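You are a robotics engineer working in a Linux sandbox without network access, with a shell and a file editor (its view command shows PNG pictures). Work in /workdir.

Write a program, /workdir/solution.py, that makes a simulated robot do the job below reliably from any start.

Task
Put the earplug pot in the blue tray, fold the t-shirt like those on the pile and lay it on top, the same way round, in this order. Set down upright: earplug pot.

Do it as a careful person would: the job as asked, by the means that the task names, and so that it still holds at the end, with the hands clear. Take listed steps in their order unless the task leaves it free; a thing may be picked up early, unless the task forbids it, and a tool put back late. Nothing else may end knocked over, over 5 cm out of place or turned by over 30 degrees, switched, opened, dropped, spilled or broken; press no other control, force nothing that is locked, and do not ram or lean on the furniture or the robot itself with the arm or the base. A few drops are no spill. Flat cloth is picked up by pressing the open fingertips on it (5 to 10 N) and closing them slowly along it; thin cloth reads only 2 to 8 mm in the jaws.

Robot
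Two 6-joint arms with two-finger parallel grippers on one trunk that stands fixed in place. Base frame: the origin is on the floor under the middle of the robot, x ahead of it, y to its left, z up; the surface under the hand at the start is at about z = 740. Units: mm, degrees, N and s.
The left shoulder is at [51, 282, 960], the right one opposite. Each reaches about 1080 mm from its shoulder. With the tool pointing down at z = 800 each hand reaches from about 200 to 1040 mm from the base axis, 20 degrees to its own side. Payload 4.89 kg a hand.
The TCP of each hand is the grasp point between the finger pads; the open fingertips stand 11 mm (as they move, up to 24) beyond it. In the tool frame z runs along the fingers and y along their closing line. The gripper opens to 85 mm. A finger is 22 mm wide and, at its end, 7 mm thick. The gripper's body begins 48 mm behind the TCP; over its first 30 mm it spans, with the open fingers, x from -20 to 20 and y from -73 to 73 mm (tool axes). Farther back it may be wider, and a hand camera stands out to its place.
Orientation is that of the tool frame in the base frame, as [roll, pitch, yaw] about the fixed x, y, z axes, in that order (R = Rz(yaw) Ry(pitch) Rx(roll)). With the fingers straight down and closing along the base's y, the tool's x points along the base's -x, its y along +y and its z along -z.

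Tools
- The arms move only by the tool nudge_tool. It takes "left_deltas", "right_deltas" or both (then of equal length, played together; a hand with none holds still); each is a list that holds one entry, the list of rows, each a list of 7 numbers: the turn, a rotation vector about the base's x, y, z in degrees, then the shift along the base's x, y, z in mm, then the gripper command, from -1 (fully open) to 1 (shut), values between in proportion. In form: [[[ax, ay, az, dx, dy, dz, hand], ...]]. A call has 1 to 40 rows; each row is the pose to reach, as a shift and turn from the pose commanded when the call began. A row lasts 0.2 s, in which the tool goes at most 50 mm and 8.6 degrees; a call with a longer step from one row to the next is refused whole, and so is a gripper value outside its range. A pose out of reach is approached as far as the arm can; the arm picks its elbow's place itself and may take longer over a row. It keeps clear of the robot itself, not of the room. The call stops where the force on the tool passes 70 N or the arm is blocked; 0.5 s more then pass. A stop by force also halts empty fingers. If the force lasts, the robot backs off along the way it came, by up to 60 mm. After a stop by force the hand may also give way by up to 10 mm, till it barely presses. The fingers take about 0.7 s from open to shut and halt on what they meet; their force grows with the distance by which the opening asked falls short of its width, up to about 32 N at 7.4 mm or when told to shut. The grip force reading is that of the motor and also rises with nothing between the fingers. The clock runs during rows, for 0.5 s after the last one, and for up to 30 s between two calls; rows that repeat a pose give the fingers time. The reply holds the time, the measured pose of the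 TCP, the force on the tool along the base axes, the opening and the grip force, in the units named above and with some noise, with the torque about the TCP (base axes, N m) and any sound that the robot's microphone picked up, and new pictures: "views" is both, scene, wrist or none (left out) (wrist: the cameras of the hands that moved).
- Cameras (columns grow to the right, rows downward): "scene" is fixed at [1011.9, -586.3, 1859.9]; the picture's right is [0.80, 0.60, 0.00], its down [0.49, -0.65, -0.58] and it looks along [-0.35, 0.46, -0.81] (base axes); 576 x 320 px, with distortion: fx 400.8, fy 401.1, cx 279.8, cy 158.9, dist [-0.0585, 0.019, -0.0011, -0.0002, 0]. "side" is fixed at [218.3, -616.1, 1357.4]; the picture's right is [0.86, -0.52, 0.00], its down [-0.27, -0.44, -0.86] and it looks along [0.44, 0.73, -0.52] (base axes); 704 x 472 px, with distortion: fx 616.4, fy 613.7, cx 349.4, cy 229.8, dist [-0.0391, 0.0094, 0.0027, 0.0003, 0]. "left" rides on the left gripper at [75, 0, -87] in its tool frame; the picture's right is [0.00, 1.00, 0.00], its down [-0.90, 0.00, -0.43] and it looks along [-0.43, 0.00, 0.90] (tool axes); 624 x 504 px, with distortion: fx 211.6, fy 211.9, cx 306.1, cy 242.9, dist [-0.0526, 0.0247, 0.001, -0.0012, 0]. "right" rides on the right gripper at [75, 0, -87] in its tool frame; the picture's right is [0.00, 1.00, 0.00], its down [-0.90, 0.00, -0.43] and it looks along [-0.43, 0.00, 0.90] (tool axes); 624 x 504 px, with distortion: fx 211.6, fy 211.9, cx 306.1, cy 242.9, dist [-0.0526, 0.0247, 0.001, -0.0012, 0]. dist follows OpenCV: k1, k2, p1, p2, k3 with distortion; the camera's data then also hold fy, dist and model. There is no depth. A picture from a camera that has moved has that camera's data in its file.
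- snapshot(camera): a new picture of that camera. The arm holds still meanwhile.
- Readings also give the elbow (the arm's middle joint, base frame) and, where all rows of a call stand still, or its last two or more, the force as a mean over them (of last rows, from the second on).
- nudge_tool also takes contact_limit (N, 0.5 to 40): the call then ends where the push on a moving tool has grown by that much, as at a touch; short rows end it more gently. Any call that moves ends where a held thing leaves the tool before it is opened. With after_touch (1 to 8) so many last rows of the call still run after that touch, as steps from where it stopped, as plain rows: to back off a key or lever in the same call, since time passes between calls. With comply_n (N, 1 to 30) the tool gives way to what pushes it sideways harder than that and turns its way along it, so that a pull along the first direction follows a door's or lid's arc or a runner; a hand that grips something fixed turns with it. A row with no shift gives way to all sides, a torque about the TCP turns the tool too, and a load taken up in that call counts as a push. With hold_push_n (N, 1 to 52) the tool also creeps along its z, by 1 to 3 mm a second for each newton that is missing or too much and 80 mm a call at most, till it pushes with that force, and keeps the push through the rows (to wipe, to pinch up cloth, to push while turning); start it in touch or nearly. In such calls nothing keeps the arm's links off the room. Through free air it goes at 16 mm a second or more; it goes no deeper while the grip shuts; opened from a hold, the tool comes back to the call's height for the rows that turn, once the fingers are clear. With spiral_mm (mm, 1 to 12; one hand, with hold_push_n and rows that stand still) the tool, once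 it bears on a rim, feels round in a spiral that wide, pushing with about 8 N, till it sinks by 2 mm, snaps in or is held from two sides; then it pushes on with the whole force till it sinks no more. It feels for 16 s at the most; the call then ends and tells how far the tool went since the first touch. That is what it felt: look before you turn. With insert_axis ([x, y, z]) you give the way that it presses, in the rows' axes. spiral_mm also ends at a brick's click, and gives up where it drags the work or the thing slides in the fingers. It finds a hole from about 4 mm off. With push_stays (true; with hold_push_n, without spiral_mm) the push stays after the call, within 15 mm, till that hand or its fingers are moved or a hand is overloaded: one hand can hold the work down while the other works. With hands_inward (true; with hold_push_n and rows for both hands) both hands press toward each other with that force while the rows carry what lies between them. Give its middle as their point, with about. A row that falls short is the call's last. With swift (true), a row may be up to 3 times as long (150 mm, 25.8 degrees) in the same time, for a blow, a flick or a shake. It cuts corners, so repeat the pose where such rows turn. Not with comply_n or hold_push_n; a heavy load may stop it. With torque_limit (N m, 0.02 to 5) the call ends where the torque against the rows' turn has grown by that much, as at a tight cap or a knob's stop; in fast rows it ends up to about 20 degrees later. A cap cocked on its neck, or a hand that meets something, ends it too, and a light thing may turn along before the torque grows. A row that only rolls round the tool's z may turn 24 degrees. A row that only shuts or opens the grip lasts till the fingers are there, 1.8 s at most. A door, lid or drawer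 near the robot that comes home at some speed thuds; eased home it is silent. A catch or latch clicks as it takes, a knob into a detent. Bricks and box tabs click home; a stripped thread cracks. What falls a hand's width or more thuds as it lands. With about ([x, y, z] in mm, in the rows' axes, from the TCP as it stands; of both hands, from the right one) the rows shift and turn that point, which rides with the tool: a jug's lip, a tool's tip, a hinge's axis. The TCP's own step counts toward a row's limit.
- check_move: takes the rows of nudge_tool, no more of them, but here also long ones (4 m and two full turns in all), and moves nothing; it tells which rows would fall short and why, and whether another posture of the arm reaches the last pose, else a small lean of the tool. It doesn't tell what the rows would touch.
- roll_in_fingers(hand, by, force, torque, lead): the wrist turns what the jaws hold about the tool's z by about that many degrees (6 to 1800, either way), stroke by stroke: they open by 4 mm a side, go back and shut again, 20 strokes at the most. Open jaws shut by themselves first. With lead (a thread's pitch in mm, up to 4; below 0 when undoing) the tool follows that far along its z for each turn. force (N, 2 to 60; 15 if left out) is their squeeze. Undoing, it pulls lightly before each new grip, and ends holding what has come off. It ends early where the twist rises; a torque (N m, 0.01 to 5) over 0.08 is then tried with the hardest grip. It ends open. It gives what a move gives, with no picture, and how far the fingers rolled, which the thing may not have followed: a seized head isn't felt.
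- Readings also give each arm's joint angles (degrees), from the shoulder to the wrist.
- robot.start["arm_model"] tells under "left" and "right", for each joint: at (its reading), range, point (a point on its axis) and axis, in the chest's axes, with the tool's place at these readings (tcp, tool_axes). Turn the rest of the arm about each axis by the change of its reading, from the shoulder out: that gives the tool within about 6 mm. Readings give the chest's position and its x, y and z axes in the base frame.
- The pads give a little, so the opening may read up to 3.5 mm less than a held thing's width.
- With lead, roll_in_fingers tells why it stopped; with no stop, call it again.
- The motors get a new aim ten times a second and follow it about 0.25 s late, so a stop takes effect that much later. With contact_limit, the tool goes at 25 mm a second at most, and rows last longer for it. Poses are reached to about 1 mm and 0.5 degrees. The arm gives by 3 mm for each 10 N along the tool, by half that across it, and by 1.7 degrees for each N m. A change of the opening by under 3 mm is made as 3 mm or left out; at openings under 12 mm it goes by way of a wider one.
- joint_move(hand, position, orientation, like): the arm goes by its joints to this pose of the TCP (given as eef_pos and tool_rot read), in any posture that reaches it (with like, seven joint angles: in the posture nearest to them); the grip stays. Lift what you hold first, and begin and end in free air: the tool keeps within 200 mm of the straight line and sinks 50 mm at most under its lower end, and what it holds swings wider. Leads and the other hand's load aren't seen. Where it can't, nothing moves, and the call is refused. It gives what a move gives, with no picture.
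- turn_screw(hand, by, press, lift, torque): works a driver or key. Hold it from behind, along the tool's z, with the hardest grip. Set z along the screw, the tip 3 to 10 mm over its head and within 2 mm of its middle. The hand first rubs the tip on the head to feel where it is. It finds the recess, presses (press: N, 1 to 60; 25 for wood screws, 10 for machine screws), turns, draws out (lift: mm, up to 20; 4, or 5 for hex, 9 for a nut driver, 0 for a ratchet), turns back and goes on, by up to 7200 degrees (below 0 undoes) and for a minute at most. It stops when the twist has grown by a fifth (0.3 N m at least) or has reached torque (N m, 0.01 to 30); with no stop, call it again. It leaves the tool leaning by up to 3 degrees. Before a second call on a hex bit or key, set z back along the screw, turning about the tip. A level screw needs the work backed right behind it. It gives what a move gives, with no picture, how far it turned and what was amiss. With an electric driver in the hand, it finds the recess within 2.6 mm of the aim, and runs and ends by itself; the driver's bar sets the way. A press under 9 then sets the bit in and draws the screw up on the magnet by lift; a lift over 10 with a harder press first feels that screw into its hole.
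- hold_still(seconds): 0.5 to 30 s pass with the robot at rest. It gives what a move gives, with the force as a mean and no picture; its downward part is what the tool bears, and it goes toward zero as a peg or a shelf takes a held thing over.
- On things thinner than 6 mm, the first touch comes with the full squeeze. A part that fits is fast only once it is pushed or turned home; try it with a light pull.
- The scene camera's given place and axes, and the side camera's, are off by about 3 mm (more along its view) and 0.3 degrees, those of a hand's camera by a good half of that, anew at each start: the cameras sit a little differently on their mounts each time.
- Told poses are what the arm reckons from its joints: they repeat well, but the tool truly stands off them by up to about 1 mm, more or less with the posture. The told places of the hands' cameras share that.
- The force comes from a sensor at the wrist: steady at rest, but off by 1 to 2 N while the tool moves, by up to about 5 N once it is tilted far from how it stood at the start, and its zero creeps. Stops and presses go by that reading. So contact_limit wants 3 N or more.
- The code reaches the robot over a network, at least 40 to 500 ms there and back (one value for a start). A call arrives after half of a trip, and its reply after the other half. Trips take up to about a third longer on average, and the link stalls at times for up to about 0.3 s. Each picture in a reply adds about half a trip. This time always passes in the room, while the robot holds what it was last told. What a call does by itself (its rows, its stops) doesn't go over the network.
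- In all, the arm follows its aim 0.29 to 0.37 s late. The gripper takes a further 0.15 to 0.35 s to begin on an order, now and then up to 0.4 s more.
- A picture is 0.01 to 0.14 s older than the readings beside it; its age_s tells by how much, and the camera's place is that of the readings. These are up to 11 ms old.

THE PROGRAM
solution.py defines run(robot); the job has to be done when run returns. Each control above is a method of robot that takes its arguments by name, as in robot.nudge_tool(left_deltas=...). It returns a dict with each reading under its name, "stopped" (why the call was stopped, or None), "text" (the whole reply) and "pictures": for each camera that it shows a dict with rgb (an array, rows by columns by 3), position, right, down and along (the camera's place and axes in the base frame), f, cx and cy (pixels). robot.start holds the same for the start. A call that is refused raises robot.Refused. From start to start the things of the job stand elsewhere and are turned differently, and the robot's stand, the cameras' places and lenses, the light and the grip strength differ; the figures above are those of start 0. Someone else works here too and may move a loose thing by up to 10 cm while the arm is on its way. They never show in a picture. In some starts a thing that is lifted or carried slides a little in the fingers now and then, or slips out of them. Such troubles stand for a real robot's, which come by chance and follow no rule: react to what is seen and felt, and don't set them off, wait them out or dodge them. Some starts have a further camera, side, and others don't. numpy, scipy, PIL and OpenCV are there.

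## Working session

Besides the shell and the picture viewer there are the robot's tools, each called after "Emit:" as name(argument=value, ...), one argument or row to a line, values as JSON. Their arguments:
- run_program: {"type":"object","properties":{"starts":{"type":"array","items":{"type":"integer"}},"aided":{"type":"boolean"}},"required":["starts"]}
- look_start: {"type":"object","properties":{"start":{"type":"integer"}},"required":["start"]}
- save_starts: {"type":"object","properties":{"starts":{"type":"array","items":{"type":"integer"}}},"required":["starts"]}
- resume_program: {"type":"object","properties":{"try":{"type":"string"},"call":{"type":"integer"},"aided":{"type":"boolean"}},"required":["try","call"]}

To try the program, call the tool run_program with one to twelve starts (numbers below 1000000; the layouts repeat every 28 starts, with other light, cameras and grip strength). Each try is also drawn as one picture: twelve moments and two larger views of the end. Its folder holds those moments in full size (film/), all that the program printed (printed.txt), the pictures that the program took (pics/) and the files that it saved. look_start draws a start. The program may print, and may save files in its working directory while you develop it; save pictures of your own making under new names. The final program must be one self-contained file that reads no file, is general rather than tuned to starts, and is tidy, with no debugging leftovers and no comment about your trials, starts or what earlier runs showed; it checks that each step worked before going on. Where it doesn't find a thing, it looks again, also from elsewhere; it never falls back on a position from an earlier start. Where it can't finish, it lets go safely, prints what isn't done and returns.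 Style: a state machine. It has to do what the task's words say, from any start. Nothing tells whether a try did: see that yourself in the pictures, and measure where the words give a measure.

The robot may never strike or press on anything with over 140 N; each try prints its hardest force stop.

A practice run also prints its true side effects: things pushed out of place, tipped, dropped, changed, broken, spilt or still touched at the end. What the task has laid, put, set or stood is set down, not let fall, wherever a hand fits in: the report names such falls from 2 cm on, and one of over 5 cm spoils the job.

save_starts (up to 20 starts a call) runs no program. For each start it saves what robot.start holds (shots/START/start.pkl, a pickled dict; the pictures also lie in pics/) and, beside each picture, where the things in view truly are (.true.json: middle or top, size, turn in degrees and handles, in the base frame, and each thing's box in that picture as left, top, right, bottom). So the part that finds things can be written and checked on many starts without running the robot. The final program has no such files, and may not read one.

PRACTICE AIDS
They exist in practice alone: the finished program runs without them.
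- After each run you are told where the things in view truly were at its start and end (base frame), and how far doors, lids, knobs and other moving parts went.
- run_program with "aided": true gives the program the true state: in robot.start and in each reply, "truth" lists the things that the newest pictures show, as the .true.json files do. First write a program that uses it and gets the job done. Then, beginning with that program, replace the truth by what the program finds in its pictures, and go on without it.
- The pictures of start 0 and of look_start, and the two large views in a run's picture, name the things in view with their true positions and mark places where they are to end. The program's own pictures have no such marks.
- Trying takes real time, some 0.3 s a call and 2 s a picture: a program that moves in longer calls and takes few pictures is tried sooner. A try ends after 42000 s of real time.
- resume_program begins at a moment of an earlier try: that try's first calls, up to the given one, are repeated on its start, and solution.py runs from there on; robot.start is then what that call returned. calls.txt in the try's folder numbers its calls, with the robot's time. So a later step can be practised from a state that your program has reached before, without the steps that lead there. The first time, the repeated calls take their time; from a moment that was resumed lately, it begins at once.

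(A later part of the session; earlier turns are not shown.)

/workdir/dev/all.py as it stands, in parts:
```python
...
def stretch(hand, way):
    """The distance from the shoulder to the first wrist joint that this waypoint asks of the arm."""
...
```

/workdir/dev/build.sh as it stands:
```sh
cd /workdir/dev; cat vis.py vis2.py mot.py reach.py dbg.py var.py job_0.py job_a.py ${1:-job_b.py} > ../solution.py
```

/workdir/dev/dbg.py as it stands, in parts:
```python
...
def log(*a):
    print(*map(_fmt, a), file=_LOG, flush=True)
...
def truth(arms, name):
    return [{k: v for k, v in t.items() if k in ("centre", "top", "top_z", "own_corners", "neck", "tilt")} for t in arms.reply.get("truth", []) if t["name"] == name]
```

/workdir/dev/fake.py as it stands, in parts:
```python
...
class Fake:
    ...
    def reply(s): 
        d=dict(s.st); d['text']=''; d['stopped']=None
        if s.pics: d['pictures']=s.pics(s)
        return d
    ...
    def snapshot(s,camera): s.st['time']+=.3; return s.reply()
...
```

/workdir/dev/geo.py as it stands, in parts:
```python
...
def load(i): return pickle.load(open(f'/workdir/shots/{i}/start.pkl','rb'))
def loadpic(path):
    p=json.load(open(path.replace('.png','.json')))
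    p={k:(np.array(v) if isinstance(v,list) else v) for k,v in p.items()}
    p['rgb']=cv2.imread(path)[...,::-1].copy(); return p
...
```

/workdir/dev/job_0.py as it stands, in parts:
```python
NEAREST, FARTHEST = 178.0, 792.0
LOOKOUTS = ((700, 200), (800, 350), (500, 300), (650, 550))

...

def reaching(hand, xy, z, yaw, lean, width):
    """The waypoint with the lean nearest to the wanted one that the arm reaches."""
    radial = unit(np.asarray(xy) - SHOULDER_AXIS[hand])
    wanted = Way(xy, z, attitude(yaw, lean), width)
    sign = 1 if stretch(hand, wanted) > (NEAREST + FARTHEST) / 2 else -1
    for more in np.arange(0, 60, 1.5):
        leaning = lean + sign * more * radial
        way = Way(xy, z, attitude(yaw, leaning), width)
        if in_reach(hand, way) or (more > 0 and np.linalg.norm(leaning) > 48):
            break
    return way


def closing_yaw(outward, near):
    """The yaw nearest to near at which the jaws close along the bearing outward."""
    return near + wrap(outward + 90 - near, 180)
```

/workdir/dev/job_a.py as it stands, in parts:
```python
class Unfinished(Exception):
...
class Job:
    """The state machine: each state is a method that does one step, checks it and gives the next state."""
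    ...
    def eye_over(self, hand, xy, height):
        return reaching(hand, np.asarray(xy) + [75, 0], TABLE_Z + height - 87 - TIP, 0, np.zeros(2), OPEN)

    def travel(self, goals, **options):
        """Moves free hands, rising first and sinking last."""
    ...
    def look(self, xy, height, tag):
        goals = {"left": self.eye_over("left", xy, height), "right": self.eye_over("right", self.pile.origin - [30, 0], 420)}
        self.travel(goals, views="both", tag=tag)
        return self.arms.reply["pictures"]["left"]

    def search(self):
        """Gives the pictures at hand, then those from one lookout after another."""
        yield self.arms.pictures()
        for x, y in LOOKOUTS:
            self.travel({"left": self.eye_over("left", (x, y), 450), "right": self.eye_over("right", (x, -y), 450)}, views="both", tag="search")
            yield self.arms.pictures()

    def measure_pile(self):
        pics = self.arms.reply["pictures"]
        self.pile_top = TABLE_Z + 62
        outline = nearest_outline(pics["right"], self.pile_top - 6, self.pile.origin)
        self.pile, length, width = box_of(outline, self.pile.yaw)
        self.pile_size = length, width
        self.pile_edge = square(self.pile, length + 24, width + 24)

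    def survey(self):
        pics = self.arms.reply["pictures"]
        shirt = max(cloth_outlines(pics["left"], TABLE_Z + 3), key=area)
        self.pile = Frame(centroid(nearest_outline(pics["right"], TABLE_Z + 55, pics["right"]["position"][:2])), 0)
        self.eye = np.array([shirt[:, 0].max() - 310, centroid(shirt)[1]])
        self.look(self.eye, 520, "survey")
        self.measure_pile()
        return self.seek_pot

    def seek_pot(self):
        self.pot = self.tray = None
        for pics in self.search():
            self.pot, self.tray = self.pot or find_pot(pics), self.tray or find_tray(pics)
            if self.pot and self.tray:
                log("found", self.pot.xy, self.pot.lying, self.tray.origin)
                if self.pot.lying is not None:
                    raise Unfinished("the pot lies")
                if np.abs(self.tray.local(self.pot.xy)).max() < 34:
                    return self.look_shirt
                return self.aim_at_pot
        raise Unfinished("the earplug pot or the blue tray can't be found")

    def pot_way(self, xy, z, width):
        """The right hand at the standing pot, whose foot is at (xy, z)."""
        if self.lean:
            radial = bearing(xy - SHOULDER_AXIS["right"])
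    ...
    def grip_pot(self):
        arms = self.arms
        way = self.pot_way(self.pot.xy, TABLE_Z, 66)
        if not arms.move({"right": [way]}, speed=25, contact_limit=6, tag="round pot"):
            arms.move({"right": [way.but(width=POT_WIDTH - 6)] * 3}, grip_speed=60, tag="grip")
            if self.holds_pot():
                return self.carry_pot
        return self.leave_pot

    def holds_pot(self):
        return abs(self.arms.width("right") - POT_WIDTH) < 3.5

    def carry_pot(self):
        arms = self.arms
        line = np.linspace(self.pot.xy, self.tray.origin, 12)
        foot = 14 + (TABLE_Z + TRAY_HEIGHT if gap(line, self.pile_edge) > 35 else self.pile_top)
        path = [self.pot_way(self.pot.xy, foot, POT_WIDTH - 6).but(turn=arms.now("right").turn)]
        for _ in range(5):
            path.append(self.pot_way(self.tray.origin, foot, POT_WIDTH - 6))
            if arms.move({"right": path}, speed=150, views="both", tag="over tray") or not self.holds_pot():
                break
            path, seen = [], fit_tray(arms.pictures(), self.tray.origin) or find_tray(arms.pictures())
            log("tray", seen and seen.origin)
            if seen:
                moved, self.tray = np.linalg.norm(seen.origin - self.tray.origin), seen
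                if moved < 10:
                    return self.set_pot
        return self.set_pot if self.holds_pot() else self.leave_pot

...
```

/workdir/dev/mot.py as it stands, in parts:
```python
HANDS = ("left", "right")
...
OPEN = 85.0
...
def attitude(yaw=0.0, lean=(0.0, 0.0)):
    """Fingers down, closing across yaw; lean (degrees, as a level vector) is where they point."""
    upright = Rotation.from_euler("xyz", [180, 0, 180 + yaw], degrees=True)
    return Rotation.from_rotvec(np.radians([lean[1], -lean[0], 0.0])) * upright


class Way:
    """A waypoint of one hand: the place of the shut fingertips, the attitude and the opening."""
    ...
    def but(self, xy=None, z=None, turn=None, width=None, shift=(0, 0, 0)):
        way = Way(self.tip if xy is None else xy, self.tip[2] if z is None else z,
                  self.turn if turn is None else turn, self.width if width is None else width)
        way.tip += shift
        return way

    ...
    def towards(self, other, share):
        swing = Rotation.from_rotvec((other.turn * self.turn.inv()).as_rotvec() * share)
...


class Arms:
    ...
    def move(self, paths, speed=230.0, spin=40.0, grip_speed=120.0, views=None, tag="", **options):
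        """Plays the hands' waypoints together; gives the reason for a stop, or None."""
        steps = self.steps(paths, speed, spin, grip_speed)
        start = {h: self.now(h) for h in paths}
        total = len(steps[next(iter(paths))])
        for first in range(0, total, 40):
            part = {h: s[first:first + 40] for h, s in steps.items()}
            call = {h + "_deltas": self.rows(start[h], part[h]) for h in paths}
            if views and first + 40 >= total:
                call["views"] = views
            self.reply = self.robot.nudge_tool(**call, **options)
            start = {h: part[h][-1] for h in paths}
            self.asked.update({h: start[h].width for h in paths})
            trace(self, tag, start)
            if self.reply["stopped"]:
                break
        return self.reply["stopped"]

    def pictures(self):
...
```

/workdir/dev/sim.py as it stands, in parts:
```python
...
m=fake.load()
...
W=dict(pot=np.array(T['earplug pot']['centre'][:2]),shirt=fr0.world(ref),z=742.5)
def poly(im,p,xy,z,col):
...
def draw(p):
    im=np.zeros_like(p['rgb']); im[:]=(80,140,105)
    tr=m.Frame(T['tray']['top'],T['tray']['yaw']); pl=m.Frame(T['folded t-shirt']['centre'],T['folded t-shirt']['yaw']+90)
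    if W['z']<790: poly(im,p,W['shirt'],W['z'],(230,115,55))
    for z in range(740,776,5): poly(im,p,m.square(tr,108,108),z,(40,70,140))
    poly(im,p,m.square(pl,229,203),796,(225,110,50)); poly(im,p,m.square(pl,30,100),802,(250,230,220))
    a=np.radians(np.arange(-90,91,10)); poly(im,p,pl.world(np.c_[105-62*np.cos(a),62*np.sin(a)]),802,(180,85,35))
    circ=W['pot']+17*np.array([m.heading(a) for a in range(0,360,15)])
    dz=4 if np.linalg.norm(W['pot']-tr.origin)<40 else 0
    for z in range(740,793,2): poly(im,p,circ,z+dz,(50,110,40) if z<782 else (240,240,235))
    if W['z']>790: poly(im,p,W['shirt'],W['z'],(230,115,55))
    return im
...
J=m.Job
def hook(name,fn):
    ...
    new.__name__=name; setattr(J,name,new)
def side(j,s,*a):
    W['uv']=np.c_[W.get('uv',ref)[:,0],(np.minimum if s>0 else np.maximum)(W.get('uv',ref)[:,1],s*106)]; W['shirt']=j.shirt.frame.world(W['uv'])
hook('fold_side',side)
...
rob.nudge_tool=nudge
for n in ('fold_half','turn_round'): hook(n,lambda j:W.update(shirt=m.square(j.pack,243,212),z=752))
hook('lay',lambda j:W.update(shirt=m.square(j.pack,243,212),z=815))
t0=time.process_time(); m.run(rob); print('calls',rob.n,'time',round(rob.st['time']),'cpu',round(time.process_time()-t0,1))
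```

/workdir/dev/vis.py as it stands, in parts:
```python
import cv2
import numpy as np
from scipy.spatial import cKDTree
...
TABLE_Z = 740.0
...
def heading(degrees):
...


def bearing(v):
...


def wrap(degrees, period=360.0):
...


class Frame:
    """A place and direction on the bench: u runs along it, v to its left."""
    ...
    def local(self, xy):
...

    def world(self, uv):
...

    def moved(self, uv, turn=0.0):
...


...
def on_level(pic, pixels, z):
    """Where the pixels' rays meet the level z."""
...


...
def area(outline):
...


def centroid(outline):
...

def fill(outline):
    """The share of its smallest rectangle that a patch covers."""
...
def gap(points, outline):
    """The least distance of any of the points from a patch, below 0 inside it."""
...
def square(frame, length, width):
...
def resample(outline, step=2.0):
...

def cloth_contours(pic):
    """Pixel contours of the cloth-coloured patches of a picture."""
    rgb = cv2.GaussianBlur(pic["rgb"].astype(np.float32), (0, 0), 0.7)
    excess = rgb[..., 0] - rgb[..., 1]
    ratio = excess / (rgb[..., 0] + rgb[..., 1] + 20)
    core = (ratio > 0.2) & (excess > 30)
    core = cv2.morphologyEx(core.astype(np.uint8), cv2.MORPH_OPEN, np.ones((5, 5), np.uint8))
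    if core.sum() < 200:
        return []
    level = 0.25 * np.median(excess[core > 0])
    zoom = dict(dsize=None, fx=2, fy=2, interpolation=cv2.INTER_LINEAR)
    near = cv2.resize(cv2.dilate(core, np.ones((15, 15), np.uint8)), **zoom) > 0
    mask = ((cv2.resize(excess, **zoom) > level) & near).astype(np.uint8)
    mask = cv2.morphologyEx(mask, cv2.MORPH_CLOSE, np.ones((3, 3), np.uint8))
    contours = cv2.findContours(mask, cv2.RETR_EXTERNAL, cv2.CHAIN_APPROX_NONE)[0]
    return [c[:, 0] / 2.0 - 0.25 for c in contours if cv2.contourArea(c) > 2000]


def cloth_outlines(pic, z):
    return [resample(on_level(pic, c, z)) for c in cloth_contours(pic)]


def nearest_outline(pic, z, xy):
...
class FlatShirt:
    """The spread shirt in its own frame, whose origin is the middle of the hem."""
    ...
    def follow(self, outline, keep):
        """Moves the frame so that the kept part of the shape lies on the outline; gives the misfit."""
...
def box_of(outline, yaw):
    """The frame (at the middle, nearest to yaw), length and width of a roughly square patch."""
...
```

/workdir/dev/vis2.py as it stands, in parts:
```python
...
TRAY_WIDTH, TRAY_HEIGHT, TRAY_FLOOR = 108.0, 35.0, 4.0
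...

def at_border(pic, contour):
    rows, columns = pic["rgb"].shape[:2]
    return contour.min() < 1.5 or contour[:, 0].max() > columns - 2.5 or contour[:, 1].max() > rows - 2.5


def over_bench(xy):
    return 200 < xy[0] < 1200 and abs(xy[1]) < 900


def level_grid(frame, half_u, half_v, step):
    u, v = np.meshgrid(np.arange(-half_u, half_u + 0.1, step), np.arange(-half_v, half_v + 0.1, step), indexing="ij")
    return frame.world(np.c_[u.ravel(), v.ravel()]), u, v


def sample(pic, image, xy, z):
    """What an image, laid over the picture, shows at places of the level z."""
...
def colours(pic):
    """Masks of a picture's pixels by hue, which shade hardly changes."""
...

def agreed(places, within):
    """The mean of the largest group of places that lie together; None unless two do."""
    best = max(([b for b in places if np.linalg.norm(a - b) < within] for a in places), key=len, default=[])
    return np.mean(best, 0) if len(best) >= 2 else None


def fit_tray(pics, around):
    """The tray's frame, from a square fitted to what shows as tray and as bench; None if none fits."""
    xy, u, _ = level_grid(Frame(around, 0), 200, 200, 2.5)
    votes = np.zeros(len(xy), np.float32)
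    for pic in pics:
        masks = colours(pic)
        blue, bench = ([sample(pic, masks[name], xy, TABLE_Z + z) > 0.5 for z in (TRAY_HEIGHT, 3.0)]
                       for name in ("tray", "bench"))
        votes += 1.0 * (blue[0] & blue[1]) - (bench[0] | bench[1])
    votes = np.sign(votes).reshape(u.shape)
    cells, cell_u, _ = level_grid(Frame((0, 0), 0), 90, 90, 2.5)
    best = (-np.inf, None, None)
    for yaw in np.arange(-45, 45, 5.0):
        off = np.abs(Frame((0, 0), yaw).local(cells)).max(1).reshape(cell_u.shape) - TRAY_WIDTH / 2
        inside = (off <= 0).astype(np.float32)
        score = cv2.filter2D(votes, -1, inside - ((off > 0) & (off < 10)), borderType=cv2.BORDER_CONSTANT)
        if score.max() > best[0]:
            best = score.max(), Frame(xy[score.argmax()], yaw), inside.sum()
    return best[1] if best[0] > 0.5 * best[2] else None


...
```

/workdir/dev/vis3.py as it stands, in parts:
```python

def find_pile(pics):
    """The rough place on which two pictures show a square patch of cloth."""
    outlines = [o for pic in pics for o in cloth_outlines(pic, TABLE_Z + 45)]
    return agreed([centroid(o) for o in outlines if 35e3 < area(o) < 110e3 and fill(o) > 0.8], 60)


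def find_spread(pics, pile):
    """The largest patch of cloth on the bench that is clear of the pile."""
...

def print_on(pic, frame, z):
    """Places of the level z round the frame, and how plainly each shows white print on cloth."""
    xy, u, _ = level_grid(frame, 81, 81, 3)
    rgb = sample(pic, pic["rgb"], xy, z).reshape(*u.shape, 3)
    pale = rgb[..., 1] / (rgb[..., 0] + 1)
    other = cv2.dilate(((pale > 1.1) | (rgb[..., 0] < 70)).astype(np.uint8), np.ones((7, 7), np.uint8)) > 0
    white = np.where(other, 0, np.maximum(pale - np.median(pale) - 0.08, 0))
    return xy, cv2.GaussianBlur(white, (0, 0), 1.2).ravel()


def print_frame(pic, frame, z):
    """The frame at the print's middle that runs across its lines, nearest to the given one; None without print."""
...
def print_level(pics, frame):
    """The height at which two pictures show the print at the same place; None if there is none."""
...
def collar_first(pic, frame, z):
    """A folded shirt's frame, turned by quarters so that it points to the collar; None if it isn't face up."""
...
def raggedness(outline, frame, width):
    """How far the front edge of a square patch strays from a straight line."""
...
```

View /workdir/dev/o.png

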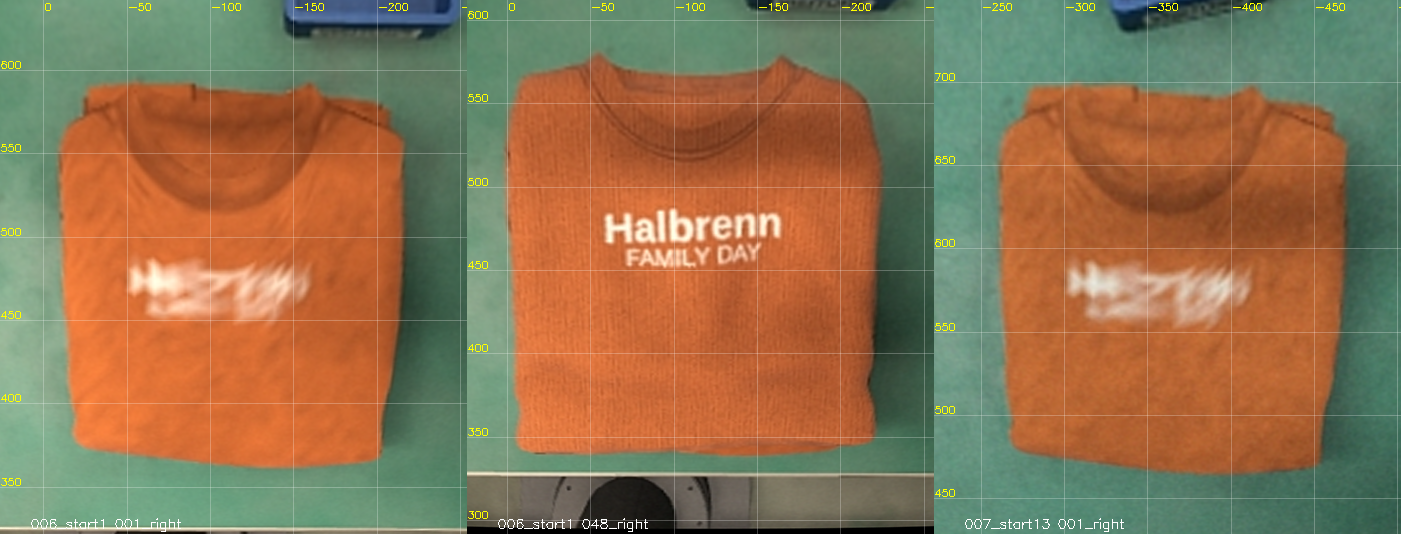

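```bash
cd /workdir/dev; python3 - <<'E'
s=open('vis3.py').read()
a=s.index("def find_pile"); b=s.index("def print_on")
s=s[:a]+'''def find_spread(pics):
    """The largest patch of cloth on the bench; None if none is large enough for an open shirt."""
    outlines = [o for pic in pics for o in cloth_outlines(pic, TABLE_Z + 3)]
    return max((o for o in outlines if 100e3 < area(o) < 300e3), key=area, default=None)


def find_piles(pics, spread):
    """The rough places of the smaller patches of cloth beside the open shirt, the likeliest first."""
    outlines = [o for pic in pics for o in cloth_outlines(pic, TABLE_Z + 45)]
    outlines = [o for o in outlines if 15e3 < area(o) < 110e3 and gap(centroid(o), spread) > 60]
    return [centroid(o) for o in sorted(outlines, key=lambda o: -min(area(o), 50e3) * fill(o) ** 2)]


'''+s[b:]
open('vis3.py','w').write(s)

s=open('vis.py').read()
s=s.replace('''    return [resample(on_level(pic, c, z)) for c in cloth_contours(pic)]
''','''    outlines = [resample(on_level(pic, c, z)) for c in cloth_contours(pic)]
    return [o for o in outlines if len(o) > 50 and area(o) > 5000 and over_bench(centroid(o))]
''')
s=s.replace('''def cloth_contours(''','''def over_bench(xy):
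    return 200 < xy[0] < 1200 and abs(xy[1]) < 900


def cloth_contours(''')
open('vis.py','w').write(s)
s=open('vis2.py').read()
s=s.replace('''def over_bench(xy):
    return 200 < xy[0] < 1200 and abs(xy[1]) < 900


''','')
a=s.index("def agreed"); b=s.index("def fit_tray"); s=s[:a]+s[b:]
a=s.index("def at_border"); b=s.index("def level_grid"); s=s[:a]+s[b:]
open('vis2.py','w').write(s)

s=open('mot.py').read()
s=s.replace('''        """Plays the hands' waypoints together; gives the reason for a stop, or None."""''','''        """Plays the hands' waypoints together; tells whether the hands got to the last."""''')
s=s.replace('''            if self.reply["stopped"]:
                break
        return self.reply["stopped"]
''','''            if self.reply["stopped"]:
                return False
        return all(np.linalg.norm(self.now(h).tip[:2] - start[h].tip[:2]) < 12 for h in paths)
''')
open('mot.py','w').write(s)

s=open('job_a.py').read()
a=s.index("    def measure_pile"); b=s.index("    def seek_pot")
s=s[:a]+'''    def measure_pile(self):
        """Takes the pile's place and size from the right hand's picture; tells whether it shows a pile."""
        pic = self.arms.reply["pictures"]["right"]
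        outline = nearest_outline(pic, self.pile_top - 14, self.pile.origin)
        if outline is None or fill(outline) < 0.85 or not 30e3 < area(outline) < 80e3:
            return False
        frame = collar_first(pic, box_of(outline, self.pile.yaw)[0], self.pile_top - 4)
        if frame is None:
            return False
        self.pile, *self.pile_size = box_of(outline, frame.yaw)
        self.pile_edge = square(self.pile, *np.add(self.pile_size, 16))
        log("pile", self.pile.origin, self.pile.yaw, self.pile_size, self.pile_top)
        return True

    def survey(self):
        """Finds the open shirt and the pile, and the pile's height from two sides."""
        for pics in self.search():
            spread = find_spread(pics)
            for place in [] if spread is None else find_piles(pics, spread)[:2]:
                self.eye = np.array([spread[:, 0].max() - 310, centroid(spread)[1]])
                self.travel({"right": self.eye_over("right", place - [30, 160], 420)}, views="wrist", tag="aside")
                aside = self.arms.reply["pictures"]["right"]
                outline = nearest_outline(aside, TABLE_Z + 45, place)
                self.pile = Frame(place if outline is None else centroid(outline), 0)
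                self.look(self.eye, 520, "survey")
                level = print_level([aside, self.arms.reply["pictures"]["right"]], self.pile)
                if level:
                    self.pile_top = level + 4
                    if self.measure_pile():
                        return self.seek_pot
        raise Unfinished("the open t-shirt or the pile can't be found")

'''+s[b:]
s=s.replace("return self.look_shirt","return self.view_shirt")
s=s.replace('if not arms.move({"right": [way]}, speed=25, contact_limit=6, tag="round pot"):','if arms.move({"right": [way]}, speed=25, contact_limit=6, tag="round pot"):')
s=s.replace('if arms.move({"right": path}, speed=150, views="both", tag="over tray") or not self.holds_pot():','if not (arms.move({"right": path}, speed=150, views="both", tag="over tray") and self.holds_pot()):')
open('job_a.py','w').write(s)
s=open('job_p.py').read().replace("look_shirt","view_shirt"); open('job_p.py','w').write(s)
E
cat > job_b.py <<'E'
    def pinch(self, grips, opening, top):
        """Pinches edges of the cloth: grips gives for each hand the inner pad's place, the way out and the attitude."""
        arms, paths = self.arms, {}
        for hand, (xy, outward, turn) in grips.items():
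            way = Way(xy + heading(outward) * opening / 2, top + 3, turn, opening)
            paths[hand] = [way.but(z=max(TABLE_Z + 95, top + 50)), way]
        if arms.move(paths, tag="above"):
            for hand, (xy, outward, turn) in grips.items():
                way = arms.now(hand)
                paths[hand] = [way] * 4 + [way.but(shift=[*heading(outward) * (2 - opening / 2), 0], width=0)] * 2
            arms.move(paths, grip_speed=24, hold_push_n=6, tag="pinch")
            self.trail = {hand: [arms.now(hand).but(z=top + 8)] for hand in grips}
            if self.holds_cloth(grips):
                return True
        self.release(grips, opening)
        return False

    def holds_cloth(self, hands):
        return all(0.9 < self.arms.width(hand) < 25 for hand in hands)

    def carry(self, paths, final=False, **options):
        """Moves the pinched cloth. If it slips or a hand is held up, takes it back the way it came and lets go."""
        arms = self.arms
        if arms.move(paths, **options) and self.holds_cloth(paths):
            done = len(next(iter(paths.values())))
        else:
            away = sum(np.linalg.norm([way.tip - arms.now(hand).tip for way in path], axis=1) for hand, path in paths.items())
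            done = int(away.argmin())
            if not (final and done > 0.7 * len(away)):
                arms.move({hand: (self.trail[hand] + path[:done])[::-1] for hand, path in paths.items()}, speed=150, tag="back")
                self.release(paths, 36)
                return False
        for hand, path in paths.items():
            self.trail[hand] += path[:done]
        return True

    def release(self, hands, width, away=(0, 0)):
        paths = {}
        for hand in hands:
            way = self.arms.now(hand).but(width=width)
            paths[hand] = [way, way, way.but(shift=[*away, 4]), way.but(shift=[*away, 45])]
        self.arms.move(paths, speed=110, grip_speed=70, tag="release")

    def see_cloth(self, xy, height, z, tag):
        """The outline of the shirt near xy, from the left hand's camera; from other places too, till it shows whole."""
        for shift, rise in (((0, 0), 0), ((70, 0), 40), ((0, 90), 40), ((-60, -60), 60)):
            pic = self.look(np.add(xy, shift), height + rise, tag)
            outlines = [o for o in cloth_outlines(pic, z) if area(o) > 25e3 and gap(centroid(o), self.pile_edge) > 40]
            outline = min(outlines, key=lambda o: np.linalg.norm(centroid(o) - xy), default=None)
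            if outline is not None and shows_whole(pic, outline, z):
                return outline
        raise Unfinished("the t-shirt can't be seen whole")

    def view_shirt(self):
        self.outline = self.see_cloth(self.eye, 520, TABLE_Z + 2.5, "look shirt")
        shirt = self.shirt = FlatShirt(self.outline)
        log("shirt", shirt.frame.origin, shirt.frame.yaw, shirt.half_width, shirt.length, shirt.asymmetry)
        if shirt.asymmetry > 12:
            raise Unfinished("the t-shirt doesn't lie open and flat")
        self.bench_from = shirt.frame.origin[0] - 10
        self.side, self.target = -1, self.pulled()
        half = self.pile_size[1] / 2
        self.lines = {"right": half + self.var.get("hem_line", -4), "left": half + self.var.get("sleeve_line", 9)}
        return self.fold_side

    def pulled(self):
        """Where to pull the shirt to, by its right side, so that the hands reach its left side and its hem."""
        shirt = self.shirt
        flank = shirt.shape[shirt.shape[:, 1] < -shirt.half_width + 8][::6] + [0, 22]
        tray = square(self.tray, TRAY_WIDTH, TRAY_WIDTH)

        def placed(pull, turn):
            return shirt.frame.moved((20, -shirt.half_width - pull), turn).moved((-20, shirt.half_width))

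        def cost(choice):
            frame = placed(*choice)
            corner = stretch("right", Way(frame.world((20, shirt.half_width - 9)), TABLE_Z, attitude(), 0))
            hem = stretch("left", Way(frame.world((9, 82)), TABLE_Z, attitude(), 0))
            room = min(gap(frame.world(flank), self.pile_edge), gap(frame.world(flank), tray))
            return choice[0] + 6 * choice[1] + 8 * max(0, corner - 770) + 3 * max(0, 195 - hem) + 10 * max(0, 30 - room)

        choices = [(pull, turn) for pull in range(0, 181, 10) for turn in range(0, 15, 2) if np.radians(turn) * 340 <= pull]
        log("pull", min(choices, key=cost))
        return placed(*min(choices, key=cost))

    def side_grips(self):
        """Where the hands take what still lies open of this side, in the shirt's frame, with the way out of the cloth."""
        shirt, side, grips = self.shirt, self.side, {}
        uv = shirt.frame.local(self.outline)
        upper, lower = shirt.cuffs[side]
        edges = {"left": (upper + (lower - upper) * self.var.get("cuff", 0.35), bearing(upper - lower) + 90 * side, uv[:, 0] > 280),
                 "right": (np.array([20, side * shirt.half_width]), 90 * side, uv[:, 0] < 130)}
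        for hand, (edge, outward, zone) in edges.items():
            if abs(gap(edge, uv)) > 14:
                edge, outward = uv[zone][(side * uv[zone, 1]).argmax()], 90 * side
            if side * edge[1] > self.pile_size[1] / 2 + 30:
                grips[hand] = edge - heading(outward) * INSET, outward
        return grips

    def fold_side(self):
        """Folds one side over the back, by cuff and hem corner; the first also pulls the shirt within reach."""
        frame, target, side, grips = self.shirt.frame, self.target, self.side, self.side_grips()
        yaws = {hand: closing_yaw(outward, 0) for hand, (_, outward) in grips.items()}
        if not self.pinch({hand: (frame.world(uv), frame.yaw + outward, reaching(hand, frame.world(uv + heading(outward) * 17), TABLE_Z, frame.yaw + yaws[hand]).turn)
                           for hand, (uv, outward) in grips.items()}, 34, TABLE_Z + 2):
            return self.check_side
        if target is not None and np.linalg.norm(target.origin - frame.origin) > 3:
            paths = {hand: [self.arms.now(hand).but(z=TABLE_Z + 9),
                            reaching(hand, target.world(uv + [0, side * (8 if hand == "right" else 2)]), TABLE_Z + 9, target.yaw + yaws[hand])]
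                     for hand, (uv, _) in grips.items()}
            if not self.carry(paths, speed=100, tag="pull"):
                return self.view_shirt
            frame = self.shirt.frame = target
            self.trail = {hand: path[-1:] for hand, path in paths.items()}
        self.target, paths = None, {}
        for hand, (uv, _) in grips.items():
            free = max(side * uv[1] - self.lines[hand], 20)
            land = 13 if hand == "right" else 15 if side < 0 else 23
            paths[hand] = [reaching(hand, frame.world((uv[0], side * (self.lines[hand] + free * s + 6 * t))),
                                    TABLE_Z + 5 + t * land + (0.95 * free - 4) * (1 - abs(s) ** 1.5),
                                    frame.yaw + yaws[hand] * s, frame.axes[1] * side * 30 * t) for s, t in swing(14)]
        if self.carry(paths, final=True, tag="fold"):
            self.release(grips, 26)
        return self.check_side

    def check_side(self):
        shirt = self.shirt
        self.outline = self.see_cloth(shirt.frame.world((190, 0)), 520, TABLE_Z + 4, "look")
        v = shirt.shape[:, 1]
        misfit = shirt.follow(self.outline, v > -60 if self.side < 0 else np.abs(v) < 85)
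        u, v = shirt.frame.local(self.outline).T
        edges = {s: [np.median(s * v[(s * v > 60) & (np.abs(u - at) < 25)]) for at in (45, 200, 360)] for s in (-1, 1)}
        log("side", self.side, misfit, shirt.frame.origin, shirt.frame.yaw, edges, truth(self.arms, "small t-shirt"))
        if self.side_grips():
            return self.fold_side
        if self.side > 0:
            return self.fold_half
        for hand, edge in zip(("right", "left"), edges[-1][::2]):
            self.lines[hand] += np.clip(0.7 * (self.pile_size[1] / 2 - 2 - edge), -7, 7)
        self.side = 1
        return self.fold_side

    def fold_half(self):
        """Lays the hem on the shoulders, first pulling the strip nearer if they are out of reach."""
        strip, length, width = box_of(self.outline, self.shirt.frame.yaw)
        u, v = strip.local(self.outline).T
        log("strip", strip.origin, strip.yaw, length, width)
        grips = {}
        for hand, across in zip(HANDS, (width / 2 - 26, 26 - width / 2)):
            grips[hand] = np.array([np.median(u[(u < 0) & (np.abs(v - across) < 12)]) + INSET, across])
        yaws = {"left": strip.yaw - 90, "right": strip.yaw + 90}
        tilt = strip.axes[0] * 5
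        land = u.max() - self.var.get("hem_short", 18) - INSET
        self.pack = strip.moved((u.max() - length / 4, 0))
        if not self.pinch({hand: (strip.world(uv), strip.yaw + 180, reaching(hand, strip.world(uv - [18, 0]), TABLE_Z, yaws[hand], tilt).turn)
                           for hand, uv in grips.items()}, 36, TABLE_Z + 4):
            return self.check_half
        pull = next((pull for pull in range(0, 250, 5) if stretch("right", Way(
            strip.world((land - pull, grips["right"][1])), TABLE_Z + 30, attitude(90, (0, 18)), 0)) < FARTHEST - 10), 250)
        if pull:
            paths = {hand: [self.arms.now(hand).but(z=TABLE_Z + 12), reaching(hand, strip.world(uv - [pull + 6, 0]), TABLE_Z + 16, yaws[hand], tilt)]
                     for hand, uv in grips.items()}
            if not self.carry(paths, speed=110, tag="pull"):
                return self.check_half
            strip, self.pack = strip.moved((-pull, 0)), self.pack.moved((-pull, 0))
        paths = {}
        for hand, uv in grips.items():
            free = (land - uv[0]) / 2
            aside = strip.axes[1] * (14 if hand == "right" else 0)
            paths[hand] = [reaching(hand, strip.world((uv[0] + free * (1 - s), uv[1])), TABLE_Z + 12 + t * 16 + 0.88 * free * (1 - abs(s) ** 1.4),
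                                    yaws[hand], tilt * (1 - 3 * t) + aside * t) for s, t in swing(20)]
        if self.carry(paths, final=True, tag="half"):
            self.release(grips, 28)
        return self.check_half

    def see_pack(self, tag):
        """Measures the folded shirt on the bench; its frame points to the collar."""
        self.outline = self.see_cloth(self.pack.origin - [20, 0], 400, TABLE_Z + 9, tag)
        frame, length, width = box_of(self.outline, self.pack.yaw)
        ragged = [raggedness(self.outline, frame.moved((0, 0), 90 * k), min(length, width)) for k in range(4)]
        ragged[0] += 1.5
        self.pack, *self.pack_size = box_of(self.outline, frame.yaw + (90 * np.argmax(ragged) if length < 300 else 0))
        log(tag, self.pack.origin, self.pack.yaw, self.pack_size, fill(self.outline), ragged, truth(self.arms, "small t-shirt"))

    def check_half(self):
        self.see_pack("pack")
        return self.fold_half if self.pack_size[0] > 0.8 * self.shirt.length else self.turn_round

    def lay_grips(self, pack, edge):
        """The hands' places on the line u = edge of a folded shirt, the left one's first."""
        spread = self.var.get("spread", 70)
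        return dict(zip(HANDS, sorted((np.array([edge, v]) for v in (spread, -spread)), key=lambda uv: -pack.world(uv)[1])))

    def turn_round(self):
        """Turns the shirt on the bench under the open fingertips, so that it tips over onto the pile the right way round."""
        arms, pack = self.arms, self.pack
        tray = square(self.tray, TRAY_WIDTH, TRAY_WIDTH)
        yaw = self.pile.yaw + 180

        def far(frame):
            return stretch("right", Way(frame.world(self.lay_grips(frame, -125)["right"]), TABLE_Z, attitude(90, (-7, 12)), 0))

        def cost(xy):
            room = min(gap(xy, self.pile_edge), gap(xy, tray), xy[0] - self.bench_from + 25)
            return np.linalg.norm(xy - pack.origin) + 10 * max(0, 185 - room) + 8 * max(0, far(Frame(xy, yaw)) - 775)

        if abs(wrap(yaw - pack.yaw)) < 25 and far(pack) < 840:
            return self.lift_pack
        place = min(level_grid(Frame(pack.origin - [100, 0], 0), 150, 100, 10)[0], key=cost)
        turn = (yaw - pack.yaw + 90) % 360 - 90
        turn *= 1.04
        first = pack.yaw + self.var.get("twist_from", -130) * min(1.0, abs(turn) / 150) if turn > 0 else 0
        first = self.var.get("twist_from", -130) * min(1.0, max(turn, 0) / 150)
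        start = Way(pack.origin, TABLE_Z + 9, attitude(first), OPEN)
        midway = arms.now("left").towards(start, 0.5).but(z=TABLE_Z + 190)
        if arms.move({"left": [midway, start.but(z=TABLE_Z + 70), start]}, tag="over pack"):
            now = arms.now("left")
            path = [now.but(xy=now.tip[:2] + (place - pack.origin) * min(1, 2 * t), turn=attitude(first + turn * t)) for t in np.linspace(0, 1, 27)]
            arms.move({"left": [now] * 4 + path}, spin=42, hold_push_n=self.var.get("twist_push", 7), tag="twist")
            self.pack = Frame(place, pack.yaw + turn)
        self.see_pack("turned")
        return self.turn_round

    def lift_pack(self):
        """Takes the shirt by its fold and lifts it till it hangs."""
        pack, (length, _) = self.pack, self.pack_size
        self.measure_pile()
        inset = self.var.get("lay_inset", 38)
        u, v = pack.local(self.outline).T
        grips = self.lay_grips(pack, 0)
        for uv in grips.values():
            uv[0] = np.median(u[(u < 0) & (np.abs(v - uv[1]) < 10)]) + inset
        yaws = {"left": closing_yaw(pack.yaw, -90), "right": closing_yaw(pack.yaw, 90)}
        leans = {"left": pack.axes[0] * 7, "right": pack.axes[0] * 7 + [0, 12]}
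        self.hang = length - inset + 8
        paths = {hand: [reaching(hand, pack.world(uv + [ahead, 0]), TABLE_Z + z, yaws[hand], leans[hand]) for ahead, z in ((0, 35), (50, 120), (110, self.hang + 20))]
                 for hand, uv in grips.items()}
        if self.pinch({hand: (pack.world(uv), pack.yaw + 180, reaching(hand, pack.world(uv - [inset / 2 + 6, 0]), TABLE_Z, yaws[hand], leans[hand]).turn)
                       for hand, uv in grips.items()}, inset + 12, TABLE_Z + 9) and self.carry(paths, speed=150, views="scene", tag="lift"):
            return self.lay_pack
        self.see_pack("again")
        return self.turn_round

    def lay_pack(self):
        """Brings the hanging shirt past the pile's collar edge and draws it back over the pile, face up."""
        pile, top, hang = self.pile, self.pile_top, self.hang
        yaws = {"left": closing_yaw(pile.yaw, -90), "right": closing_yaw(pile.yaw, 90)}
        across = {hand: uv[1] for hand, uv in self.lay_grips(pile, 0).items()}

        def over(hand, u, height, lean=0.0):
            return reaching(hand, pile.world((u, across[hand])), top + height, yaws[hand], pile.axes[0] * lean)

        first = self.pile_size[0] / 2 + self.var.get("beyond", 20)
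        last = self.var.get("lay_end", 22) - self.pack_size[0] / 2
        paths = {}
        for hand in HANDS:
            up, there = self.arms.now(hand).but(z=top + hang + 28), over(hand, first, hang + 28)
            paths[hand] = [up] + [up.towards(there, (1 - np.cos(np.pi * k / 16)) / 2) for k in range(1, 17)] + [there]
        if self.carry(paths, views="scene", tag="carry"):
            low = hang - self.var.get("dip", 15)
            paths = {hand: [over(hand, first + (last - first) * t, 24 + (low - 24) * (1 - t ** self.var.get("bulge", 1.35)), 25 * t) for t in np.linspace(0, 1, 15)]
                     for hand in HANDS}
            if self.carry(paths, final=True, speed=120, views="scene", tag="lay"):
                self.release(HANDS, 40, -pile.axes[0] * self.var.get("lay_wipe", 25))
                return self.check_pile
        self.see_pack("again")
        return self.turn_round

    def check_pile(self):
        pile = self.pile
        for k in range(2):
            self.look(self.eye, 480, "check")
            pic = self.arms.reply["pictures"]["right"]
            u, v = pile.local(nearest_outline(pic, self.pile_top + 4, pile.origin)).T
            printed = print_frame(pic, pile, self.pile_top + 24)
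            log("final", [u.min(), u.max(), v.min(), v.max()], printed and (pile.local(printed.origin), printed.yaw - pile.yaw), truth(self.arms, "small t-shirt"))
            try:
                self.arms.robot.snapshot(camera="side")
            except Exception:
                pass
            if k or "slide" not in self.var:
                break
            push, du, dv, turn = self.var["slide"]
            start = Way(pile.origin, self.pile_top + 16, attitude(), OPEN)
            self.travel({"right": start}, tag="over laid")
            now = self.arms.now("right")
            self.arms.move({"right": [now] * 7 + [now.but(xy=now.tip[:2] + np.array([du, dv]) @ pile.axes, turn=attitude(turn))] * 2}, speed=30, spin=10, hold_push_n=push, tag="slide")
        return None


def run(robot):
    job = Job(robot)
    state, visits = job.survey, Counter()
    try:
        while state:
            visits[state.__name__] += 1
            log("==", state.__name__)
            if visits[state.__name__] > 6:
                raise Unfinished(f"{state.__name__} keeps failing")
            state = state()
    except Unfinished as why:
        print("Not done:", why)
E
python3 - <<'E'
s=open('job_b.py').read()
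s=s.replace('''        first = pack.yaw + self.var.get("twist_from", -130) * min(1.0, abs(turn) / 150) if turn > 0 else 0
''','')
open('job_b.py','w').write(s)
s=open('job_0.py').read()
s=s.replace("def reaching(hand, xy, z, yaw, lean, width):","def reaching(hand, xy, z, yaw, lean=(0.0, 0.0), width=0.0):")
s=s.replace("LOOKOUTS =","INSET = 26.0\nLOOKOUTS =")
s+='''def swing(count):
    """The steps of a fold: the share of the flap that is still outside (1 to -1) and the share done (0 to 1)."""
    share = np.linspace(0, 1, count + 1)[1:]
    outside = 0.5 * np.cos(np.pi * share) + 0.5 - share
    return list(zip(outside, (1 - outside) / 2))


'''
open('job_0.py','w').write(s)
s=open('vis3.py').read()
s+='''

def shows_whole(pic, outline, z):
    """Whether neither the fingers nor the picture's border cut a patch off."""
    hidden = cv2.morphologyEx(colours(pic)["dark"].astype(np.uint8), cv2.MORPH_OPEN, np.ones((13, 13), np.uint8))
    hidden[[0, -1]] = hidden[:, [0, -1]] = 1
    touching = sample(pic, cv2.dilate(hidden, np.ones((7, 7), np.uint8)), outline, z) > 0.5
    return touching.sum() < 12
'''
open('vis3.py','w').write(s)
s=open('vis.py').read().replace("import cv2\n","from collections import Counter\n\nimport cv2\n",1); open('vis.py','w').write(s)
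s=open('dbg.py').read().replace('("centre", "top", "top_z", "own_corners", "neck", "tilt")','("centre", "top_z", "own_corners", "corners", "neck")').replace('return [{k: v for','return [{k[:3]: str(np.round(v).astype(int).tolist()).replace(" ", "") for'); open('dbg.py','w').write(s)
E
sed -i 's/vis.py vis2.py mot.py/vis.py vis2.py vis3.py mot.py/' build.sh
python3 - <<'E'
import glob
from geo import *
exec(open('vis.py').read()+open('vis2.py').read()+open('vis3.py').read())
n=0
for f in sorted(glob.glob('/workdir/runs/00[367]*/pics/*_left.png')):
    p=loadpic(f)
    if p['position'][2]>1100 and '000_' not in f:
        o=nearest_outline(p,744,p['position'][:2]); n+=1
        if o is None or not shows_whole(p,o,744): print('cut',f)
print(n)
import json
for i in range(14):
    T={}
    for f in glob.glob(f'/workdir/shots/{i}/pics/*.true.json'):
        for t in json.load(open(f))['things']:
            if t['name']!='folded t-shirt' or t['centre'][2]>785: T[t['name']]=t
    P=load(i)['pictures']; pics=[P[c] for c in ('scene','left','right')]
    print(i,round(load(i)['left_eef_pos'][0],1),np.round(find_piles(pics,find_spread(pics))-np.array(T['folded t-shirt']['centre'][:2])).tolist(),end='; ')
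E
```

```text
cut /workdir/runs/006_start1/pics/048_left.png
cut /workdir/runs/006_start4/pics/041_left.png
37
0 606.1 [[-3.0, 3.0], [-0.0, 0.0], [38.0, 73.0]]; 1 543.0 [[30.0, 4.0], [15.0, -8.0]]; 2 535.6 [[-3.0, -2.0], [2.0, 1.0], [27.0, 50.0]]; 3 636.6 [[57.0, 3.0], [10.0, -22.0]]; 4 675.7 [[-3.0, 1.0], [-2.0, -5.0], [42.0, 70.0]]; 5 540.2 [[6.0, 14.0], [22.0, -1.0], [36.0, 84.0]]; 6 628.7 [[-5.0, -3.0], [4.0, 10.0]]; 7 537.0 [[-1.0, 4.0], [-1.0, -3.0], [8.0, 11.0]]; 8 590.2 [[-3.0, -2.0], [-4.0, -3.0], [0.0, 20.0]]; 9 693.2 [[4.0, -2.0], [-2.0, -3.0]]; 10 581.0 [[-10.0, -3.0], [-5.0, 35.0]]; 11 506.7 [[-1.0, 6.0], [-1.0, 2.0], [2.0, 0.0]]; 12 697.2 [[9.0, 1.0], [-12.0, -8.0]]; 13 640.2 [[-5.0, -1.0], [1.0, -2.0], [39.0, 78.0]]; 
```

```bash
cd /workdir/dev; python3 - <<'E'
s=open('vis3.py').read()
a=s.index("def shows_whole")
s=s[:a]+'''def cut_off(pic, outline, z):
    """How much of a patch's outline runs along the fingers or the picture's border."""
    hidden = cv2.morphologyEx(colours(pic)["dark"].astype(np.uint8), cv2.MORPH_OPEN, np.ones((13, 13), np.uint8))
    hidden[[0, -1]] = hidden[:, [0, -1]] = 1
    return float(np.mean(sample(pic, cv2.dilate(hidden, np.ones((7, 7), np.uint8)), outline, z) > 0.5))


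def bench_edge(pic, hem):
    """How near to the robot the bench reaches in front of the hem's frame."""
    green, edges = colours(pic)["bench"], []
    for across in range(-240, 241, 60):
        line = hem.world((-6, across)) - np.outer(np.arange(0, 200, 4.0), [1, 0])
        off = np.convolve(sample(pic, green, line, TABLE_Z) < 0.5, np.ones(3), "valid") == 3
        edges.append(line[off.argmax() if off.any() else -1, 0])
    return float(np.median(edges))
'''
open('vis3.py','w').write(s)
s=open('job_b.py').read()
a=s.index("    def see_cloth"); b=s.index("    def view_shirt")
s=s[:a]+'''    def see_cloth(self, xy, height, z, tag):
        """The outline of the shirt near xy, from the left hand's camera; from other places too, till it shows whole."""
        seen = []
        for shift, rise in (((0, 0), 0), ((70, 0), 40), ((0, 90), 40), ((-60, -60), 60)):
            pic = self.look(np.add(xy, shift), height + rise, tag)
            outlines = [o for o in cloth_outlines(pic, z) if area(o) > 25e3 and gap(centroid(o), self.pile_edge) > 40]
            if outlines:
                outline = min(outlines, key=lambda o: np.linalg.norm(centroid(o) - xy))
                seen.append((cut_off(pic, outline, z), outline))
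                if seen[-1][0] < 0.015:
                    break
        if not seen:
            raise Unfinished("the t-shirt can't be found")
        return min(seen, key=lambda sight: sight[0])[1]

'''+s[b:]
s=s.replace('''        self.bench_from = shirt.frame.origin[0] - 10
''','''        self.bench_from = bench_edge(self.arms.reply["pictures"]["left"], shirt.frame)
        log("bench", self.bench_from)
''')
s=s.replace('''            room = min(gap(frame.world(flank), self.pile_edge), gap(frame.world(flank), tray))
''','''            room = min(gap(frame.world(flank), self.pile_edge), gap(frame.world(flank), tray),
                       frame.world((0, shirt.half_width))[0] - self.bench_from + 20)
''')
s=s.replace("xy[0] - self.bench_from + 25)","xy[0] - self.bench_from + 30)")
open('job_b.py','w').write(s)
s=open('sim.py').read()
s=s.replace("def side(j,s,*a):\n","def side(j,*a):\n    s=j.side\n")
s=s.replace("for n in ('fold_half','turn_round'): hook(n,lambda j:W.update(shirt=m.square(j.pack,243,212),z=752))","""hook('fold_half',lambda j:W.update(shirt=m.square(j.pack,243,212),z=752))
old_see=J.see_pack
def see(j,tag): W.update(shirt=m.square(j.pack,243,212),z=752); old_see(j,tag)
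J.see_pack=see""")
s=s.replace("hook('lay',lambda j:W.update(shirt=m.square(j.pack,243,212),z=815))","hook('lay_pack',lambda j:W.update(shirt=m.square(j.pile,243,212),z=815))")
s=s.replace("im[:]=(80,140,105)","im[:]=(60,62,60); poly(im,p,[(fr0.origin[0]-35,-800),(1300,-800),(1300,800),(fr0.origin[0]-35,800)],740,(80,140,105)) if p['position'][2]<1300 and 0 else im.__setitem__(slice(None),(80,140,105))")
s=s.replace("m.square(pl,229,203),796","m.square(pl,238,212),788").replace("m.square(pl,30,100),802","m.square(pl,30,100),798")
open('sim.py','w').write(s)
E
cat > var.py <<'E'


def variant(robot):
    x = robot.start["left_eef_pos"][0]
    table = {606.1: dict(slide=(3, 15, 0, 0)),
             543.0: dict(cuff=.2, slide=(3, 0, 15, 0)),
             535.6: dict(cuff=.2, lay_wipe=0, slide=(2, -15, 0, 4)),
             636.6: dict(cuff=.5, bulge=1.15, dip=5),
             675.7: dict(twist_push=4, lay_inset=30, lay_end=15, slide=(5, 15, 10, 0)),
             540.2: dict(cuff=.1, beyond=35),
             537.0: dict(bulge=1.7, slide=(1.5, 10, -10, -4)),
             693.2: dict(spread=82, twist_push=10),
             697.2: dict(twist_from=-90, lay_wipe=40, spread=60),
             640.2: dict(cuff=.25, spread=60)}
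    v = next((v for k, v in table.items() if abs(k - x) <= .4), {})
    log("variant", v)
    return v
E
sh build.sh; for s in 0 1 2 3 4 5 7 8 9 10 12 13; do echo -n "$s: "; python3 sim.py $s 2>&1 | tail -3 | tr '\n' ' '; grep -o ' s[0-9]*' log.txt | tr -d ' s' | grep . | sort -n | sed -n '1p;$p' | tr '\n' ' '; grep '^pull' log.txt | tr '\n' ' '; grep -c == log.txt; done
python3 - <<'E'
import glob
from geo import *
exec(open('vis.py').read()+open('vis2.py').read()+open('vis3.py').read())
for f in sorted(glob.glob('/workdir/runs/007*/pics/001_left.png')):
    p=loadpic(f); o=nearest_outline(p,742.5,p['position'][:2]); s=FlatShirt(o)
    print(f[18:25],np.round(s.frame.origin),round(bench_edge(p,s.frame)),round(cut_off(p,o,742.5),3),round(s.asymmetry,1),end='; ')
E
```

```text
0: calls 40 time 125 cpu 2.1 156 791 pull (60, 0) 20
1: calls 41 time 126 cpu 2.0 209 790 pull (170, 0) 20
2: calls 41 time 125 cpu 2.1 179 792 pull (10, 0) 20
3: calls 38 time 119 cpu 2.0 152 789 pull (60, 0) 20
4: calls 41 time 124 cpu 2.1 178 789 pull (80, 6) 20
5: calls 37 time 118 cpu 1.9 156 791 pull (0, 0) 20
7: calls 40 time 124 cpu 2.1 207 789 pull (0, 0) 20
8: calls 38 time 119 cpu 2.0 202 792 pull (120, 8) 20
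9: calls 37 time 116 cpu 2.0 165 775 pull (90, 0) 20
10: calls 37 time 120 cpu 2.0 200 821 pull (0, 0) 20
12: calls 38 time 118 cpu 2.0 216 790 pull (90, 0) 20
13: calls 37 time 117 cpu 2.0 212 796 pull (0, 0) 20
start0/ [323. 236.] 301 0.0 0.9; start10 [425. 153.] 379 0.0 1.0; start11 [441. 271.] 403 0.0 0.8; start12 [425. 280.] 380 0.0 1.0; start13 [426. 157.] 400 0.0 0.9; start2/ [ 397. -325.] 348 0.0 14.7; start3/ [428. 247.] 375 0.0 1.0; start5/ [373. 192.] 354 0.0 0.7; start6/ [448. 216.] 396 0.0 1.0; start7/ [444. 138.] 405 0.0 1.0; start8/ [500. 303.] 456 0.0 1.0; start9/ [332. 291.] 300 0.0 0.7; 
```

```bash
cd /workdir/dev; head -3 ../runs/007_start2/log.txt | cut -c1-120; for s in 0 3 5 9 10 2; do python3 sim.py $s >/dev/null 2>&1; echo "-- $s"; grep -E ' s(1[0-7][0-9]|8[0-9][0-9]) ' log.txt | sed 's/F\[[^]]*\]//g; s/d\[[^]]*\]//g' | cut -c1-120; done; grep -E 'survey|look shirt' log.txt | cut -c1-100
```

```text
== survey
  t=2.5 (12) survey: l [327,231,1149] d[0,0,0] s407 F[0.1,-0.6,-0.4] w85.0 g0.0 | r [557,-249,1049] d[0,0,0] s481 F[0.2,
      true earplug pot (733, -162, 766, 0)
-- 0
  t=110.6 (2) lay: l [389,-197,826]  s565  w3.5 g21.0 | r [404,-336,826]  s178  w3.5 g21.0 
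  t=113.0 (2) release: l [364,-200,871]  s559  w40.0 g0.0 | r [379,-339,871]  s156  w40.0 g0.0 
-- 3
  t=114.8 (2) release: l [390,-222,871]  s589  w40.0 g0.0 | r [402,-362,871]  s152  w40.0 g0.0 
-- 5
  t=114.0 (2) release: l [392,-243,871]  s606  w40.0 g0.0 | r [397,-382,871]  s156  w40.0 g0.0 
-- 9
  t=112.2 (2) release: l [386,-101,871]  s464  w40.0 g0.0 | r [366,-264,871]  s165  w40.0 g0.0 
-- 10
  t=109.2 (2) carry: l [738,-335,1047]  s821  w3.5 g21.0 | r [704,-471,1047]  s589  w3.5 g21.0 
-- 2
  t=111.0 (2) lay: l [411,-178,826]  s550  w3.5 g21.0 | r [409,-318,826]  s179  w3.5 g21.0 
  t=113.2 (2) release: l [411,-178,871]  s551  w40.0 g0.0 | r [409,-318,871]  s179  w40.0 g0.0 
== survey
  t=4.2 (0) survey: l [641,179,1149] d[0,0,0] s625 F[0.0,0.0,0.0] w85.0 g0.0 | r [556,-249,1049] d[0
  t=24.2 (1) look shirt: l [641,179,1149] d[0,0,0] s625 F[0.0,0.0,0.0] w85.0 g0.0 | r [556,-250,1049
```

```bash
cd /workdir/dev; python3 - <<'E'
import fake,numpy as np
m=fake.load()
for z in (1047,1005):
  for b in (-48,-35,-20,0):
    print(z,b,[round(m.stretch('left',m.Way((738,-335),z,m.attitude(-104,l*m.heading(b)),0))) for l in (0,20,30,40,48,55,62,70,80)])
E
```

```text
1047 -48 [941, 880, 855, 835, 823, 817, 814, 815, 823]
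1047 -35 [941, 881, 857, 838, 827, 821, 819, 820, 828]
1047 -20 [941, 886, 864, 847, 837, 833, 831, 834, 845]
1047 0 [941, 899, 881, 867, 859, 856, 857, 863, 879]
1005 -48 [930, 871, 847, 828, 818, 813, 811, 814, 823]
1005 -35 [930, 872, 849, 831, 822, 817, 816, 819, 829]
1005 -20 [930, 877, 856, 840, 832, 829, 828, 833, 845]
1005 0 [930, 889, 873, 860, 854, 852, 853, 861, 879]
```

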